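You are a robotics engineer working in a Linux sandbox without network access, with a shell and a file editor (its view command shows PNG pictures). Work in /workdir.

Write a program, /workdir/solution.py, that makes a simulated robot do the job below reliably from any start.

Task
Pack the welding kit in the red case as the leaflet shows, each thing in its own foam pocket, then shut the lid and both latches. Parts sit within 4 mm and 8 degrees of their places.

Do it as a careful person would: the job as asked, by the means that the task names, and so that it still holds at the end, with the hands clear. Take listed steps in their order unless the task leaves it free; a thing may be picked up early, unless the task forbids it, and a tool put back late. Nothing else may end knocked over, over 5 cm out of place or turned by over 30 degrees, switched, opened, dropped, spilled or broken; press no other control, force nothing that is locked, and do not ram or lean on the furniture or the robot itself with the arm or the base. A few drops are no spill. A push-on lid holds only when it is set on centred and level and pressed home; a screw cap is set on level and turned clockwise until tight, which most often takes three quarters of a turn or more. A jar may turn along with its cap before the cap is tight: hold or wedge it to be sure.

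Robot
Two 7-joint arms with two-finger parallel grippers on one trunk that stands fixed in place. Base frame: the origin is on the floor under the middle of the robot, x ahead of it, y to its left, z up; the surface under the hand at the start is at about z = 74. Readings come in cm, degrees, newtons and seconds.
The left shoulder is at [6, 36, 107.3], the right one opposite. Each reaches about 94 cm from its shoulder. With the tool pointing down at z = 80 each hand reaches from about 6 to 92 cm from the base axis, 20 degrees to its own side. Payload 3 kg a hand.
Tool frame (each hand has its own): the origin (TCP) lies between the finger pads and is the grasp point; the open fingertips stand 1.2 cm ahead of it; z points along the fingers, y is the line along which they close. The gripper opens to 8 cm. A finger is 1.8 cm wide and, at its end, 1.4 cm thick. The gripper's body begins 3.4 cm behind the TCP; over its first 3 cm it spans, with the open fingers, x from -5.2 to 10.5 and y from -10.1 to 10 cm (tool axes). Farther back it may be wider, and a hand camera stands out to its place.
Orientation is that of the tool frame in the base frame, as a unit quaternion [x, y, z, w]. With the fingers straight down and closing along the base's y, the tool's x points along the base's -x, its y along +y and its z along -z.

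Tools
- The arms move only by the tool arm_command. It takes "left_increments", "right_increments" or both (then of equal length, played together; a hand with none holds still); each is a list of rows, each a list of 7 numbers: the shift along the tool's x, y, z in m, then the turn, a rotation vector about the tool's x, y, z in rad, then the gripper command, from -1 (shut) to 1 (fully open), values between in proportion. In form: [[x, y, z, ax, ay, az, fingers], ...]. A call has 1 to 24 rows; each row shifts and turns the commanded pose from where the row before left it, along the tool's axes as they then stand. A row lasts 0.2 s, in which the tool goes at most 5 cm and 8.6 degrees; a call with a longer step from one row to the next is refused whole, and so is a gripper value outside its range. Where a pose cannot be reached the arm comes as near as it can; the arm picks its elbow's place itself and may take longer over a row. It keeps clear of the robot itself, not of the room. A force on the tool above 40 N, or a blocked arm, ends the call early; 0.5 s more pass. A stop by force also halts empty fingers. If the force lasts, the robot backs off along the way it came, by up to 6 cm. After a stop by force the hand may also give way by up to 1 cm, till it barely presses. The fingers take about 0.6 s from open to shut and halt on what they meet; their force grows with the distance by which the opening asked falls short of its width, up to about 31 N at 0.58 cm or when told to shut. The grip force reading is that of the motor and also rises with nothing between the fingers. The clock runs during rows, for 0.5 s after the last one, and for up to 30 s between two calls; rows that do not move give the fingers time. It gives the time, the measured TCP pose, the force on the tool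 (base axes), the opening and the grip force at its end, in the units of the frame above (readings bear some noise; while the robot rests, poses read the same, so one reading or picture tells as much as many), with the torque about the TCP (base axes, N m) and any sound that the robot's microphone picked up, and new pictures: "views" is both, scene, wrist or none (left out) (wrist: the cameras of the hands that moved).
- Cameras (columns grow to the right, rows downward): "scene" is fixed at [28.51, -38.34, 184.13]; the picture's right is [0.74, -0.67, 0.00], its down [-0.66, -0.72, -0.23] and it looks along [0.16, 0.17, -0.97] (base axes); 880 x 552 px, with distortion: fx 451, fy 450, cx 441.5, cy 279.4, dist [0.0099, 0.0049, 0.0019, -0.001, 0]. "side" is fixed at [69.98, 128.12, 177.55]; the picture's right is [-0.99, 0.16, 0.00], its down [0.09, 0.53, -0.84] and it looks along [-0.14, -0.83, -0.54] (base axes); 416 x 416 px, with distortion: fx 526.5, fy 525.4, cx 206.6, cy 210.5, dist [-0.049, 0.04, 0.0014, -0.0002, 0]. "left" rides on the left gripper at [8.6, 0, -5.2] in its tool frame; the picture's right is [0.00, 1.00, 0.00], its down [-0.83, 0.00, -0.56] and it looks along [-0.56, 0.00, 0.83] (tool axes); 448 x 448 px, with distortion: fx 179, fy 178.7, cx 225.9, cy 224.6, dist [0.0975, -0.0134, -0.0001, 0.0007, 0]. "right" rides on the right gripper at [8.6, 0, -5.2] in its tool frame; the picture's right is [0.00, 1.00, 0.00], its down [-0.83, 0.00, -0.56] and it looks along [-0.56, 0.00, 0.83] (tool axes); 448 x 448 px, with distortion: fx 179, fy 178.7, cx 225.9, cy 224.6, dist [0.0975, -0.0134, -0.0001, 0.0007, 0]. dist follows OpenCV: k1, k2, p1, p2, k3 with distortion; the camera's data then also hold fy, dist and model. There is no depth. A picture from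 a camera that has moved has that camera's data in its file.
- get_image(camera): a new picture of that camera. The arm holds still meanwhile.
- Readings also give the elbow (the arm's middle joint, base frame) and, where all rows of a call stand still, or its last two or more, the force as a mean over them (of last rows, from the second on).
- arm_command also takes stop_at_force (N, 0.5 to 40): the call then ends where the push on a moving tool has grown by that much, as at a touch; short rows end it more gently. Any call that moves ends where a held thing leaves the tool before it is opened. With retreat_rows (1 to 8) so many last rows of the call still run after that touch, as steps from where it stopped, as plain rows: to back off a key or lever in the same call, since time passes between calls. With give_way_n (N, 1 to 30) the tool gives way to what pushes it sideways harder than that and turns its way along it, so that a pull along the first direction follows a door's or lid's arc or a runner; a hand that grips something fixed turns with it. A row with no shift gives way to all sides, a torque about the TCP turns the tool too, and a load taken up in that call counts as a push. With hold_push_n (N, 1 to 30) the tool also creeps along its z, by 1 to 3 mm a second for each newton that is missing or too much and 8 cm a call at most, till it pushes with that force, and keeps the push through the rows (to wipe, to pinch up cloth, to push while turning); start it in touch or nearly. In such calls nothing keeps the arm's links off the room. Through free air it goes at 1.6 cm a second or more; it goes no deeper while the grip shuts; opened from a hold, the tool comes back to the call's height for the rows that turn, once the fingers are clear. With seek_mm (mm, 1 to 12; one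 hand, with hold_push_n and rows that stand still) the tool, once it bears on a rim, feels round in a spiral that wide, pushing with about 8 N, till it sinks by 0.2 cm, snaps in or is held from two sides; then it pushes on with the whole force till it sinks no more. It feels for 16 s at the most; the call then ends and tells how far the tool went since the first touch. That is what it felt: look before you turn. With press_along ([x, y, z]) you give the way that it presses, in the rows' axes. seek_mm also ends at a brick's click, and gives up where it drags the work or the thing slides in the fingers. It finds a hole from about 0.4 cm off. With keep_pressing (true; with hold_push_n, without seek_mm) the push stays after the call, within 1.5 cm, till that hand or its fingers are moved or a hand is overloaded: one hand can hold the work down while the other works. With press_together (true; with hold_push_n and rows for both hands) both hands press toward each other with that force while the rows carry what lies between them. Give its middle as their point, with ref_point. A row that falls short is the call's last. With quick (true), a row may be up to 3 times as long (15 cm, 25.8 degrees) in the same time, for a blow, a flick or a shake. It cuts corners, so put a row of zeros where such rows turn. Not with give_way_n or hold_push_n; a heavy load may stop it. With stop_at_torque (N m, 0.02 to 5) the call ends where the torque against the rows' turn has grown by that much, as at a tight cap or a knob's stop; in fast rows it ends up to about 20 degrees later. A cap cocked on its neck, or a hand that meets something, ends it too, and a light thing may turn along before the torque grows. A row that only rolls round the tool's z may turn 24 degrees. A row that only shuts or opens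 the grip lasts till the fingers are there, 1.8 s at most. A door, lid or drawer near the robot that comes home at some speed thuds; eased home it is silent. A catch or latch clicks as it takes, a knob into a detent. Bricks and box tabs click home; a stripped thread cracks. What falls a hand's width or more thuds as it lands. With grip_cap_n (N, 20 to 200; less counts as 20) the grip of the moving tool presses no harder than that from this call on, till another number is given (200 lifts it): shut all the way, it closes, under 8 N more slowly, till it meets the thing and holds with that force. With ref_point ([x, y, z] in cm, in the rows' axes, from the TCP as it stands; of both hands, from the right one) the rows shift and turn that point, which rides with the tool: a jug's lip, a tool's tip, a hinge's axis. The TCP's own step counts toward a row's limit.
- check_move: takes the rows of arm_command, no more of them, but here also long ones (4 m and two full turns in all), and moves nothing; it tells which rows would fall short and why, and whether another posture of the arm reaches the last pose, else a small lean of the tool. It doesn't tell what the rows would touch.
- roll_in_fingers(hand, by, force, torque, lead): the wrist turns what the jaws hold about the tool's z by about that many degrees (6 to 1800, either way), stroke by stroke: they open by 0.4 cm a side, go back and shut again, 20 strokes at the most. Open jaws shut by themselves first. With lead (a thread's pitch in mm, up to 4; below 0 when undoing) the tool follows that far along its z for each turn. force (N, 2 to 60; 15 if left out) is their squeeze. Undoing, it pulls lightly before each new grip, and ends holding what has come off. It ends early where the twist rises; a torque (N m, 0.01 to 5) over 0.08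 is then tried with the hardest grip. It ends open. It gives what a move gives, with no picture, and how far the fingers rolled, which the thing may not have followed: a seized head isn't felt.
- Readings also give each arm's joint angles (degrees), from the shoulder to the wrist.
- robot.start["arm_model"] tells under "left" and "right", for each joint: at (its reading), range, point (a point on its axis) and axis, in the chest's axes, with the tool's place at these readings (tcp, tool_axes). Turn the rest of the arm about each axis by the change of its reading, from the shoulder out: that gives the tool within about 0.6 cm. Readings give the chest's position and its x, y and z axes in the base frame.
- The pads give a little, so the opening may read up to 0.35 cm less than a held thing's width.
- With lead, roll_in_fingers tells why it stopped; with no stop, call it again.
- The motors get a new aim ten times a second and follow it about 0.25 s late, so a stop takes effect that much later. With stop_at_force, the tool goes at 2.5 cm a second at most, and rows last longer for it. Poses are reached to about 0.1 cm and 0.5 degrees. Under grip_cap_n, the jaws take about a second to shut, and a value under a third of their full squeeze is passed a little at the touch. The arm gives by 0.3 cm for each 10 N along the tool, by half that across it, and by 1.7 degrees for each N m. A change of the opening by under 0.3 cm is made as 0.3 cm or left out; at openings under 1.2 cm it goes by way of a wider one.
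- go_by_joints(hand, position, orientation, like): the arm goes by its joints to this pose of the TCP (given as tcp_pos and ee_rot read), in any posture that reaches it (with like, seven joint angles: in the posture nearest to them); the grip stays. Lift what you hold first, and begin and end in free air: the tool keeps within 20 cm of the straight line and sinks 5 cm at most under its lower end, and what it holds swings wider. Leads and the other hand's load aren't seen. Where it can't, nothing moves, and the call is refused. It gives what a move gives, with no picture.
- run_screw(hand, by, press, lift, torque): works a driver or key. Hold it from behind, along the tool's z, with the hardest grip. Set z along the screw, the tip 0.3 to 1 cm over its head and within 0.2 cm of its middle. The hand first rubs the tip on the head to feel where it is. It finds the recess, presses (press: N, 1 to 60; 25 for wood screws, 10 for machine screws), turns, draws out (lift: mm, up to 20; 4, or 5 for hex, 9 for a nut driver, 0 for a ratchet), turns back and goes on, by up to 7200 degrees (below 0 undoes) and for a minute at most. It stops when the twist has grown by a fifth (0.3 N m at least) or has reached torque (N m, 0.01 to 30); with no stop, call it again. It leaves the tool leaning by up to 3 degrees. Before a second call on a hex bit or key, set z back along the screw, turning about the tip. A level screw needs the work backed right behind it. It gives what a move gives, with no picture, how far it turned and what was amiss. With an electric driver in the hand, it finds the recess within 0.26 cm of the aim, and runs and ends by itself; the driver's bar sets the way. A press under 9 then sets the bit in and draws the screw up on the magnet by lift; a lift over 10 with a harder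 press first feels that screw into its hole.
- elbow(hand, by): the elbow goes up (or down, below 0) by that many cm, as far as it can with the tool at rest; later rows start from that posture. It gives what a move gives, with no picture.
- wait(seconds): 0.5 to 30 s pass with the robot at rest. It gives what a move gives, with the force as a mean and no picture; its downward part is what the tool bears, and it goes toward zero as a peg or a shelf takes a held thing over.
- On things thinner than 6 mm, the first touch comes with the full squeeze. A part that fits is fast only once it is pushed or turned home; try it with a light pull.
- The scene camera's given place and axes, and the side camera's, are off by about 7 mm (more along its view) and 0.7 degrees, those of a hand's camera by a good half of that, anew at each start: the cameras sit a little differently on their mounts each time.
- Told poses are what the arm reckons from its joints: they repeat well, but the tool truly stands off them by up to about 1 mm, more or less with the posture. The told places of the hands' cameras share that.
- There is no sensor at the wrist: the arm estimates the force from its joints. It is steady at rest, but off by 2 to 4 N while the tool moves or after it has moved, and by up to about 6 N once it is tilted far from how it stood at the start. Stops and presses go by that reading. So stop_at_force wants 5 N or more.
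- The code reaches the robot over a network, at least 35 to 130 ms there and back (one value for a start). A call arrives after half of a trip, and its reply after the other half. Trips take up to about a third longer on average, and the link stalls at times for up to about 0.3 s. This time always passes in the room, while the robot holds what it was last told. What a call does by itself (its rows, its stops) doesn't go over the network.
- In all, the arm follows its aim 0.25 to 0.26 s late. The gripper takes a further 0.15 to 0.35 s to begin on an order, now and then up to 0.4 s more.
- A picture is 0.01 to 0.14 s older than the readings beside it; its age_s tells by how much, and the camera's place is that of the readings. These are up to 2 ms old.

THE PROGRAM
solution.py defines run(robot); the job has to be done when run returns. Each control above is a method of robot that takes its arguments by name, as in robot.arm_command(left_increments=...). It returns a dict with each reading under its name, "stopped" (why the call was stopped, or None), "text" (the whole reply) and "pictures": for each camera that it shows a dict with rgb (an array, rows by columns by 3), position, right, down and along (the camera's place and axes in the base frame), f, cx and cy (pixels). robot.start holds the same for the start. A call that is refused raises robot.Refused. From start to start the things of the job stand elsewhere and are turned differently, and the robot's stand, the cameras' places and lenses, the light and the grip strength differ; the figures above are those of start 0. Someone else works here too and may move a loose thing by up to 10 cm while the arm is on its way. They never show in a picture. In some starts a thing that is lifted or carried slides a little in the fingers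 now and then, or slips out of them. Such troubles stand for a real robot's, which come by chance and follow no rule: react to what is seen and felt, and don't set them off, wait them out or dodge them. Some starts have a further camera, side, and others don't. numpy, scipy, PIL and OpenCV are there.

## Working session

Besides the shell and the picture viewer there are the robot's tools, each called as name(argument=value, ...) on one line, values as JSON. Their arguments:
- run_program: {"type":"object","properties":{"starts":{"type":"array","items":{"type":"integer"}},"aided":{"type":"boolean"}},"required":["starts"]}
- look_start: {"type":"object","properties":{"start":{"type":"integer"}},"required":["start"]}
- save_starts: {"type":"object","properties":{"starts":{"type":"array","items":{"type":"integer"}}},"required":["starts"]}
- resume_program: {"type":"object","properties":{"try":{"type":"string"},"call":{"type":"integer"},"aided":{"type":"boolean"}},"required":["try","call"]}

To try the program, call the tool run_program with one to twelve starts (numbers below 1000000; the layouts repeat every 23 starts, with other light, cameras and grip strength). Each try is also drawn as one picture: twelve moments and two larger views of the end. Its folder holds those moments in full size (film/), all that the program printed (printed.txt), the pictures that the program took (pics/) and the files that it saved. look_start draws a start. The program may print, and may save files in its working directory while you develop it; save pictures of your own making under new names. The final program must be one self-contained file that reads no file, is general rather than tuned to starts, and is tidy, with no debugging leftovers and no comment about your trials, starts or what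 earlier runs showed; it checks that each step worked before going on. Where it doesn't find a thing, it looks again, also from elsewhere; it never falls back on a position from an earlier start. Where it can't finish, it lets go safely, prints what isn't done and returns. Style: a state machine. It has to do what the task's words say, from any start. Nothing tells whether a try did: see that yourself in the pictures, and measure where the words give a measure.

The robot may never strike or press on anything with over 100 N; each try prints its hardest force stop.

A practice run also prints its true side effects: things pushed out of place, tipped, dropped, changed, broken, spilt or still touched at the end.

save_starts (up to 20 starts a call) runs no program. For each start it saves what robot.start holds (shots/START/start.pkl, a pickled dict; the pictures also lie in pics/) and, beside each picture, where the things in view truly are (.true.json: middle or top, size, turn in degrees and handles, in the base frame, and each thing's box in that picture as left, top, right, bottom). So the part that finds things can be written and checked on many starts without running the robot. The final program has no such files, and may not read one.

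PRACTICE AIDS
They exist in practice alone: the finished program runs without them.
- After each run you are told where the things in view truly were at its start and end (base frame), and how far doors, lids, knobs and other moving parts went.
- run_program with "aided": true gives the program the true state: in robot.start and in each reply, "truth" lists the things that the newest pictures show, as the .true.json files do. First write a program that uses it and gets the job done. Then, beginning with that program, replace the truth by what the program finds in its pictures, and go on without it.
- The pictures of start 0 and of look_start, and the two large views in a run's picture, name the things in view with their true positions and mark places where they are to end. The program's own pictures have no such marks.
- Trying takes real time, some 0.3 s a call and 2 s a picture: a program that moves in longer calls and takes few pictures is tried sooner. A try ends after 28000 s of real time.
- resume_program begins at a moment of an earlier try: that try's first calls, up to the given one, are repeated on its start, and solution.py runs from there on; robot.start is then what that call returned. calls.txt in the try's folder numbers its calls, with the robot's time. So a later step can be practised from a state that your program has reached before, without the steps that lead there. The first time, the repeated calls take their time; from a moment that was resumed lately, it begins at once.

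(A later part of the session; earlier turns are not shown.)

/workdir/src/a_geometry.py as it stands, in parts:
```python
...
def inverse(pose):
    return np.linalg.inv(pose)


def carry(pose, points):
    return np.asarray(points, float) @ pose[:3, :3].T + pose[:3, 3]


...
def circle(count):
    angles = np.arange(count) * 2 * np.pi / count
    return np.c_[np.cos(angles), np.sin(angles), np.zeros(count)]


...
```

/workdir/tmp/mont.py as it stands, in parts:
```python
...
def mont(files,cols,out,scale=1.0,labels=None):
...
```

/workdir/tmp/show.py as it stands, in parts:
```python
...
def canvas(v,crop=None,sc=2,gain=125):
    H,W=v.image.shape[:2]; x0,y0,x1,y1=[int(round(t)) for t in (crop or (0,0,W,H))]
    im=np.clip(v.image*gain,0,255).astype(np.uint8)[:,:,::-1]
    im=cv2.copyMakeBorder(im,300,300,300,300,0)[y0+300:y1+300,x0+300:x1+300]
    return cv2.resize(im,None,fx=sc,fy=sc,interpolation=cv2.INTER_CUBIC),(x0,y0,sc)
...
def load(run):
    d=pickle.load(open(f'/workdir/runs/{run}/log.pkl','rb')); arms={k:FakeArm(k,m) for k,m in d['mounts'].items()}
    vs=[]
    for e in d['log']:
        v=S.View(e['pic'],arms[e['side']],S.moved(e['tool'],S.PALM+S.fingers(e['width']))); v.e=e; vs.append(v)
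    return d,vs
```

View /workdir/start0/pics/000_scene.png

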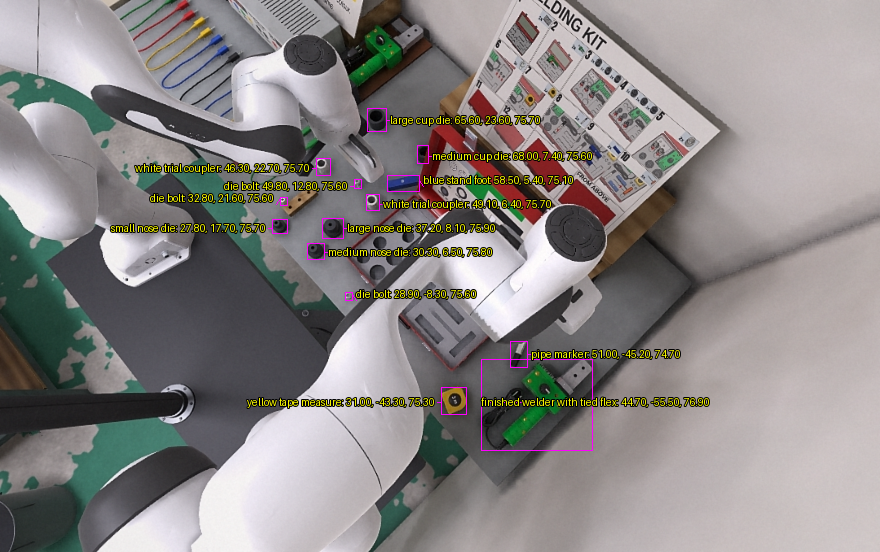

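```bash
cd /workdir && ls runs runs/012_start12 tmp && cat tmp/show.py tmp/mont.py && cat tmp/dims.py | head -120
```

```text
runs:
003_start1
004_start12
005_start12
006_start12
007_start12
008_start12
009_start12
009_start20
010_start12
010_start20
011_start12
012_start12
012_start3

runs/012_start12:
calls.txt
film
film.png
log.pkl
pics
printed.txt
solution.py

tmp:
a.png
b.png
c.png
case0.json
dims.py
foamcal.py
foamfit.py
geo.py
layouts.pkl
layouts.py
m.png
m2.png
mont.py
ov.py
show.py
t1.py
t2.py
t3.py
t4.py
t5.py
t6.py
t7.py
v12r.npy
v12r2.npy
import sys,pickle,numpy as np,cv2,itertools
sys.path.insert(0,'/workdir'); sys.path.insert(0,'/workdir/tmp')
import solution as S
from mont import mont
def canvas(v,crop=None,sc=2,gain=125):
    H,W=v.image.shape[:2]; x0,y0,x1,y1=[int(round(t)) for t in (crop or (0,0,W,H))]
    im=np.clip(v.image*gain,0,255).astype(np.uint8)[:,:,::-1]
    im=cv2.copyMakeBorder(im,300,300,300,300,0)[y0+300:y1+300,x0+300:x1+300]
    return cv2.resize(im,None,fx=sc,fy=sc,interpolation=cv2.INTER_CUBIC),(x0,y0,sc)
def dots(cv,uv,col=(0,255,255),r=1):
    im,(x0,y0,sc)=cv
    for p in (np.reshape(uv,(-1,2))-(x0,y0)+.5)*sc-.5:
        cv2.circle(im,(int(p[0]*16),int(p[1]*16)),int(r*16),col,-1,cv2.LINE_AA,4)
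def outl(cv,v,solids,step=.5,col=(0,255,255),r=.8):
    for s in solids:
        p=s.outline(v.eye,step)[0]
        if len(p):
            ok=(p-v.eye)@v.pose[:3,2]>1; dots(cv,v.project(p[ok]),col,r)
class FakeArm:
    def __init__(s,side,mount): s.side=side; s.mount=mount
def load(run):
    d=pickle.load(open(f'/workdir/runs/{run}/log.pkl','rb')); arms={k:FakeArm(k,m) for k,m in d['mounts'].items()}
    vs=[]
    for e in d['log']:
        v=S.View(e['pic'],arms[e['side']],S.moved(e['tool'],S.PALM+S.fingers(e['width']))); v.e=e; vs.append(v)
    return d,vs
import sys,cv2,numpy as np
def mont(files,cols,out,scale=1.0,labels=None):
    ims=[cv2.imread(f) if isinstance(f,str) else f for f in files]
    ims=[cv2.resize(i,None,fx=scale,fy=scale,interpolation=cv2.INTER_CUBIC if scale>1 else cv2.INTER_AREA) for i in ims]
    h=max(i.shape[0] for i in ims); w=max(i.shape[1] for i in ims)
    rows=(len(ims)+cols-1)//cols
    M=np.zeros((rows*h,cols*w,3),np.uint8)
    for k,i in enumerate(ims):
        r,c=divmod(k,cols); M[r*h:r*h+i.shape[0],c*w:c*w+i.shape[1]]=i
        if labels: cv2.putText(M,str(labels[k]),(c*w+4,r*h+16),0,0.5,(0,255,255),1)
    cv2.imwrite(out,M)
import sys; sys.path.insert(0,'/workdir/tmp')
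from show import *
from scipy.optimize import minimize
np.set_printoptions(suppress=True,precision=3)
CON=dict(dark=(.33,.33,.33),white=(-.33,-.33,-.33),blue=(.6,.4,-.3),yellow=(-.2,0,.8),orange=(-.3,.4,.6),green=(.6,-.2,.5),metal=None)
def edges(solids,marks,eye,step=.15):
    out=[]
    for s in solids:
        if not s.colour: continue
        p,a,o=s.outline(eye,step)
        if not len(p): continue
        k=~S.hidden([t for t in solids if t is not s],eye,p,-.01,9); out.append((p[k],a[k],o[k],s.colour))
    for (p,a,o),c in marks:
        k=~S.hidden(solids,eye,p,-.02,.999); out.append((p[k],a[k],o[k],c))
    return out
def score(vs,pose,solids,marks):
    tot=[]
    for v in vs:
        for p,a,o,c in edges(solids,marks,S.carry(S.inverse(pose),v.eye)):
            if not len(p): continue
            P=S.carry(pose,p); px=v.project(P); t=S.unit(v.project(S.carry(pose,p+.01*a))-px); n=t[:,::-1]*(1,-1)
            n*=np.sign(((v.project(S.carry(pose,p+.01*o))-px)*n).sum(1,keepdims=True)); ok=v.sees(P)
            from scipy.ndimage import map_coordinates as mc
            if not hasattr(v,'sp'): v.sp=[S.ndimage.spline_filter(v.image[...,k]) for k in range(3)]
            f=lambda q:np.stack([mc(s,q.T[::-1],prefilter=False) for s in v.sp],1)
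            d=f(px+.6*n)-f(px-.6*n); r=np.linalg.norm(d,axis=1)*.58 if CON[c] is None else d@CON[c]
            tot.append((np.sqrt(np.maximum(r,0)+.005))[ok])
    return np.concatenate(tot).mean()
def fit(vs,build,p0,pose0,free=(0,1,5),name='',z=False):
    p0=np.array(p0,float); n=len(p0); sc=np.array([1,1,1,6,6,6])
    def P(x):
        v=np.zeros(6); v[list(free)]=x[n:]; v*=sc; return pose0@S.frame(v[:3],v[3:])
    x=np.r_[p0,np.zeros(len(free))]
    best=-1
    for it in range(3):
        for k in list(range(n,len(x)))+list(range(n)):
            g=np.linspace(-1,1,9)*(.24,.08,.03)[it]; s=[score(vs,P(x+np.eye(len(x))[k]*d),*build((x+np.eye(len(x))[k]*d)[:n])) for d in g]; x[k]+=g[np.argmax(s)]
    for it in range(2):
        for k in list(range(n,len(x)))+list(range(n)):
            g=np.linspace(-1,1,5)*.03; s=[score(vs,P(x+np.eye(len(x))[k]*d),*build((x+np.eye(len(x))[k]*d)[:n])) for d in g]; x[k]+=g[np.argmax(s)]
    print(name,x[:n],'pose',x[n:],round(max(s),3)); 
    ims=[]
    for v in vs:
        pose=P(x); so,ma=build(x[:n]); E=np.vstack([e[0] for e in edges(so,ma,S.carry(S.inverse(pose),v.eye),.3)]); uv=v.project(S.carry(pose,E))
        m=(uv.min(0)+uv.max(0))/2; h=np.ptp(uv,axis=0).max()/2+6; cv=canvas(v,(m[0]-h,m[1]-h,m[0]+h,m[1]+h),SZ/2/h,150); dots(cv,uv,(0,0,255),.9); ims.append(cv[0])
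    return ims
SZ=200
def at(c,yaw=0): return S.frame((c[0],c[1],74),(0,0,yaw))
D,C,B=S.disc,S.circle_edges,S.box
```

```bash
cd /workdir && cat tmp/layouts.py | head -40; python3 - <<'E'
import pickle,numpy as np
L=pickle.load(open('tmp/layouts.pkl','rb'))
print(type(L[0]), L[0].keys() if hasattr(L[0],'keys') else len(L[0]))
x=L[0]
print(x if not isinstance(x,dict) else {k:(v if k!='things' else v[:2]) for k,v in x.items()})
E
```

```text
import pickle,numpy as np,json,glob,sys
sys.path.insert(0,'/workdir')
import solution as S
src=open('/workdir/src/c_vision.py').read()
exec(src[src.index('def spot_case'):src.index('def fit_foam')].replace('np.arange(0, 100, cell)','np.arange(20, 74, cell)').replace('(-45, 46, 1.5)','(-3,4,1.5)'),S.__dict__)
L={}
for k in range(23):
    st=pickle.load(open(f'shots/{k}/start.pkl','rb'))
    res=[]
    for cam in st['pictures']:
        v=S.View(st['pictures'][cam]); c,s=S.spot_case(v)
        c,f=S.fit_foam([v],c,S.joined(S.POCKET_EDGES),[],(5,4,3,2,1.5))
        res.append((f+s*.5+(.3 if cam in('left','right') and f>.6 else 0),cam,c,f))
    _,cam,c,f=max(res,key=lambda r:r[0])
    th={}
    for fn in glob.glob(f'shots/{k}/pics/*.true.json'):
        for t in json.load(open(fn))['things']: th[(t['name'],tuple(t['centre']))]=t
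    L[k]=dict(case=c,things=list(th.values()))
    out=[]
    for t in th.values():
        p=S.carry(S.inverse(c),t['centre'])
        if (p[0]>12 and abs(p[1])<31) or 'weld' in t['name']: out.append(f"{t['name'].split()[-1][:4] if 'die'!=t['name'].split()[-1] else t['name'].split()[0][0]+t['name'].split()[1][:3]}({p[0]:.0f},{p[1]:.0f},{t['yaw']:.0f})")
    print(k,cam[0],round(f,2),c[:2,3].round(1),round(S.heading(c),1),len(th),' '.join(out))
pickle.dump(L,open('tmp/layouts.pkl','wb'))
<class 'dict'> dict_keys(['case', 'things'])
{'case': array([[ 9.99999706e-01,  7.56176601e-04, -1.27187929e-04,
         4.65813702e+01],
       [-7.55998632e-04,  9.99998743e-01,  1.39353792e-03,
        -1.94105429e+01],
       [ 1.28241530e-04, -1.39344135e-03,  9.99999021e-01,
         7.61212105e+01],
       [ 0.00000000e+00,  0.00000000e+00,  0.00000000e+00,
         1.00000000e+00]]), 'things': [{'name': 'finished welder with tied flex', 'centre': [44.7, -55.5, 76.9], 'size': [29.2, 10.4, 5.8], 'yaw': 179.0, 'tilt': 0, 'foot_top_z': [74.0, 79.9]}, {'name': 'small cup die', 'centre': [54.6, 12.8, 75.5], 'size': [3.2, 3.2, 3.1], 'yaw': -18.0, 'tilt': 0, 'foot_top_z': [74.0, 77.1], 'box': [242, 190, 262, 214]}]}
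```

```bash
cd /workdir && python3 - <<'E'
import sys; sys.path.insert(0,'tmp')
from show import *
d,vs=load('010_start12')
print(len(vs))
mont([canvas(v,sc=1)[0] for v in vs[-16:]],4,'tmp/m.png',0.8,labels=list(range(len(vs)-16,len(vs))))
E
```

```text
28
```

View /workdir/tmp/m.png

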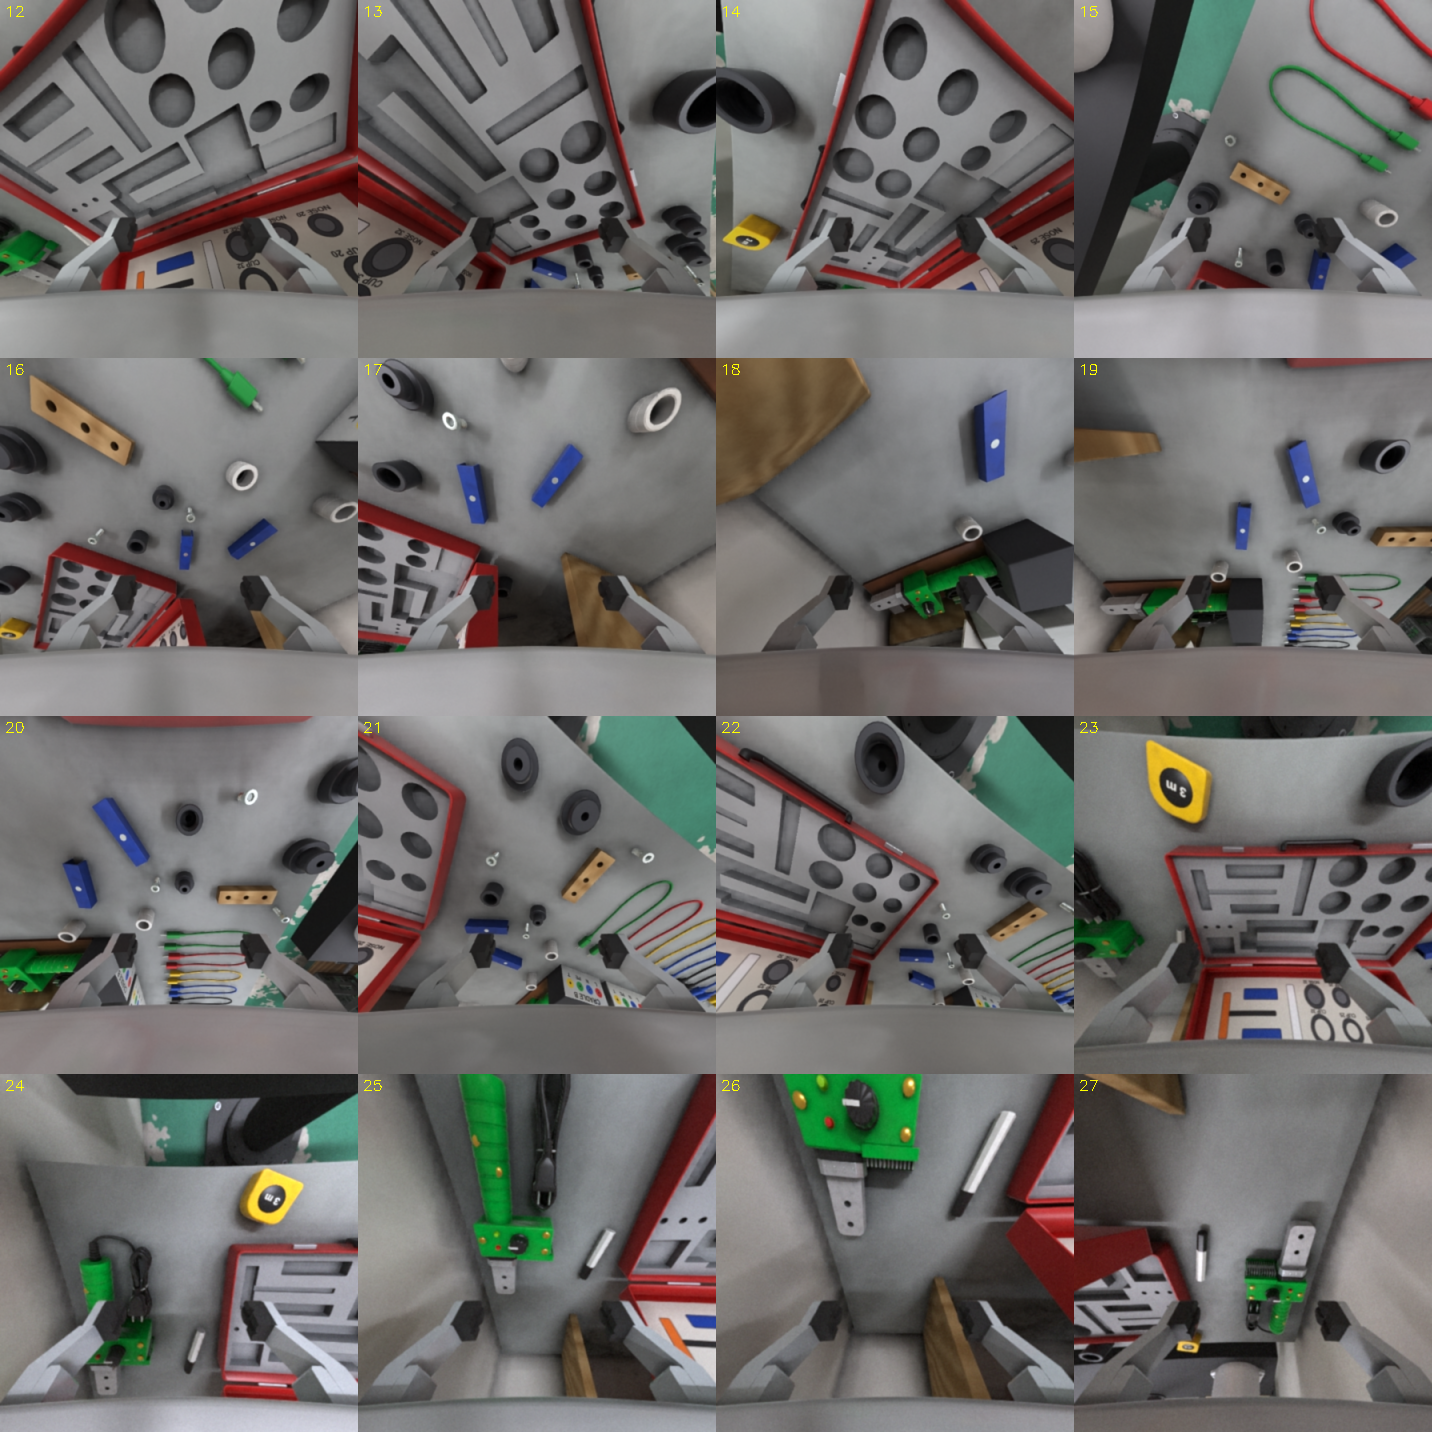

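```bash
cd /workdir && cat > tmp/plotlay.py <<'E'
import sys; sys.path.insert(0,'tmp')
from show import *
L=pickle.load(open('tmp/layouts.pkl','rb'))
col={'weld':(0,160,0),'cup':(0,0,0),'nose':(120,0,120),'coupler':(150,150,150),'bolt':(0,0,255),'tape':(0,200,230),'marker':(200,200,0),'foot':(255,0,0),'key':(0,120,255)}
ims=[]
for k,l in L.items():
    im=np.full((280,400,3),255,np.uint8); s=3.3
    P=lambda p:(int(235-p[1]*s),int(170-p[0]*s))
    def rect(x0,x1,y0,y1,c): cv2.rectangle(im,P((x0,y0)),P((x1,y1)),c,1)
    rect(-11.7,11.7,-19.2,19.2,(0,0,255)); rect(12,22,-19.2,19.2,(200,200,255)); rect(26.2,47.6,-25.5,25.5,(80,130,170)); rect(-21.6,47.6,-45.7,70,(200,200,200))
    inv=S.inverse(l['case'])
    for sy in (36,-36): cv2.drawMarker(im,(P(S.carry(inv,(6,sy,0)))[0],270),(0,0,0),cv2.MARKER_TRIANGLE_UP,10)
    for t in l['things']:
        p=S.carry(inv,t['centre']); c=[v for n,v in col.items() if n in t['name']][0]
        b=cv2.boxPoints(((p[0],p[1]),tuple(t['size'][:2]),t['yaw']))
        if any(n in t['name'] for n in('die','coupler')): cv2.circle(im,P(p),int(t['size'][0]/2*s),c,-1)
        else: cv2.polylines(im,[np.array([P(q) for q in b])],True,c,2)
    cv2.putText(im,f"{k} {l['case'][:2,3].round(0)} n{len(l['things'])}",(3,14),0,.5,(0,0,0))
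    ims.append(im)
mont(ims,5,'tmp/m2.png',.95)
E
python3 tmp/plotlay.py
```

```text
(no output)
```

View /workdir/tmp/m2.png

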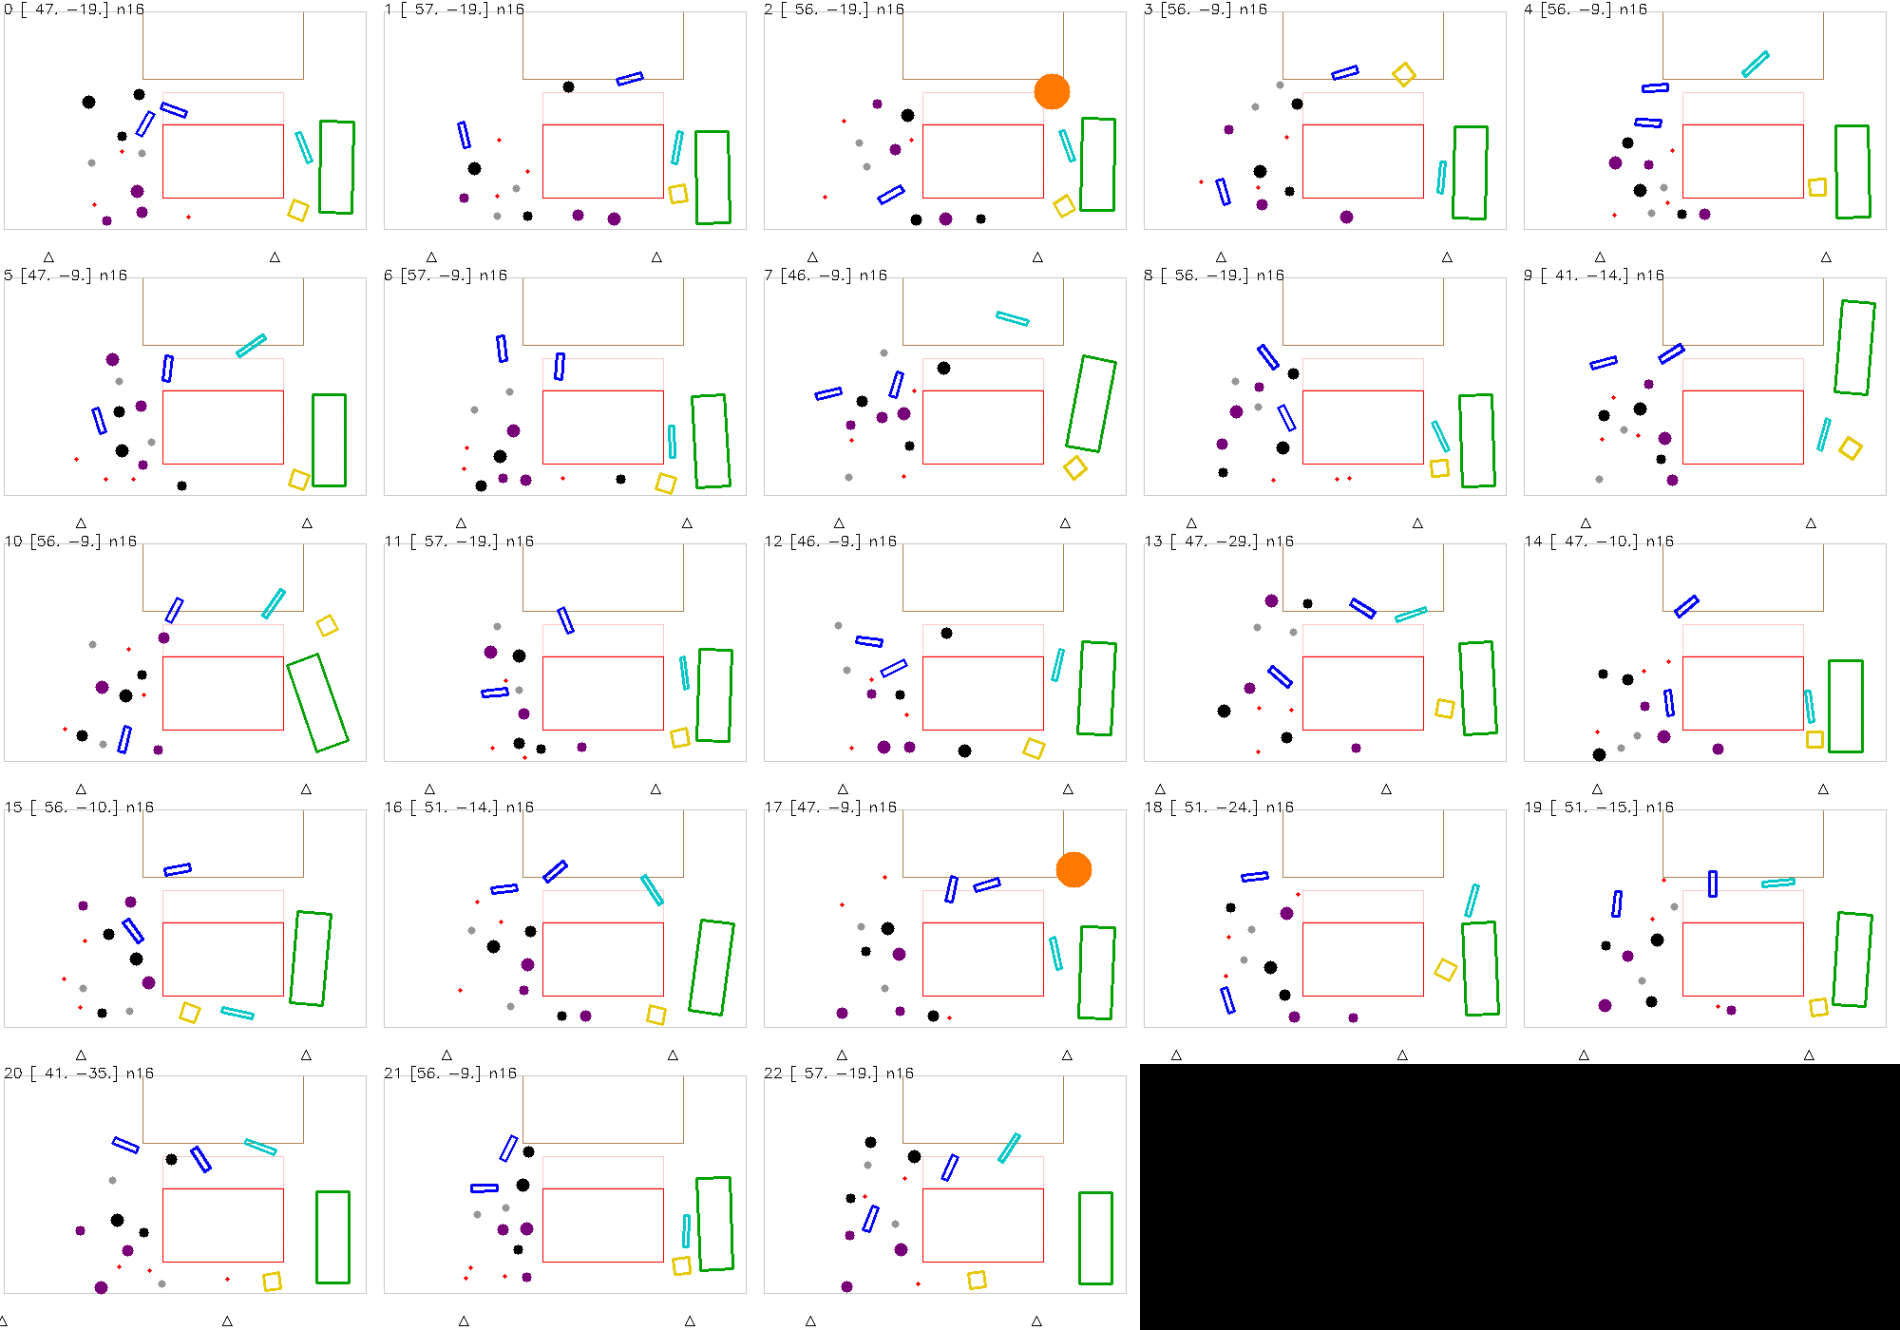

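```bash
cd /workdir && python3 - <<'E'
import pickle,numpy as np
st=pickle.load(open('shots/12/start.pkl','rb'))
for s in('left','right'):
    m=st['arm_model'][s]; print(s,m['range'],m['at']); print(np.array(m['point']).round(1).tolist()); print(np.array(m['axis']).round(2).tolist())
E
python3 - <<'E'
import sys; sys.path.insert(0,'/workdir/tmp')
from show import *
d,vs=load('012_start3')
print(len(vs))
mont([canvas(v,sc=1)[0] for v in vs[-15:]],5,'/workdir/tmp/m.png',0.75,labels=list(range(len(vs)-15,len(vs))))
E
```

```text
left [[-164.0, 164.0], [-99.0, 99.0], [-164.0, 164.0], [6.0, 174.0], [-164.0, 164.0], [-33.0, 179.0], [-209.0, 119.0]] [9.68, -16.39, 8.5, 136.58, 2.76, 59.65, 16.42]
[[6.0, 36.0, 0.0], [6.0, 36.0, 0.0], [-2.8, 37.5, 30.3], [4.7, 35.0, 32.6], [40.4, 24.0, 20.3], [40.4, 24.0, 20.3], [48.8, 21.6, 9.6]]
[[0.0, 0.0, -1.0], [0.17, 0.99, 0.0], [0.28, -0.05, -0.96], [0.31, 0.95, 0.04], [-0.83, 0.24, 0.5], [0.28, 0.96, 0.0], [-0.0, 0.0, 1.0]]
right [[-164.0, 164.0], [-99.0, 99.0], [-164.0, 164.0], [6.0, 174.0], [-164.0, 164.0], [-33.0, 179.0], [-209.0, 119.0]] [8.36, 0.29, 5.06, 130.83, -0.06, 48.84, 13.58]
[[6.0, -36.0, 0.0], [6.0, -36.0, 0.0], [6.2, -36.0, 31.6], [14.2, -34.1, 31.6], [47.6, -26.1, 12.5], [47.6, -26.1, 12.5], [56.2, -24.0, 1.8]]
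[[0.0, 0.0, 1.0], [-0.15, 0.99, 0.0], [0.0, 0.0, 1.0], [-0.23, 0.97, 0.0], [0.73, 0.18, -0.66], [-0.23, 0.97, -0.0], [0.0, -0.0, -1.0]]
23
```

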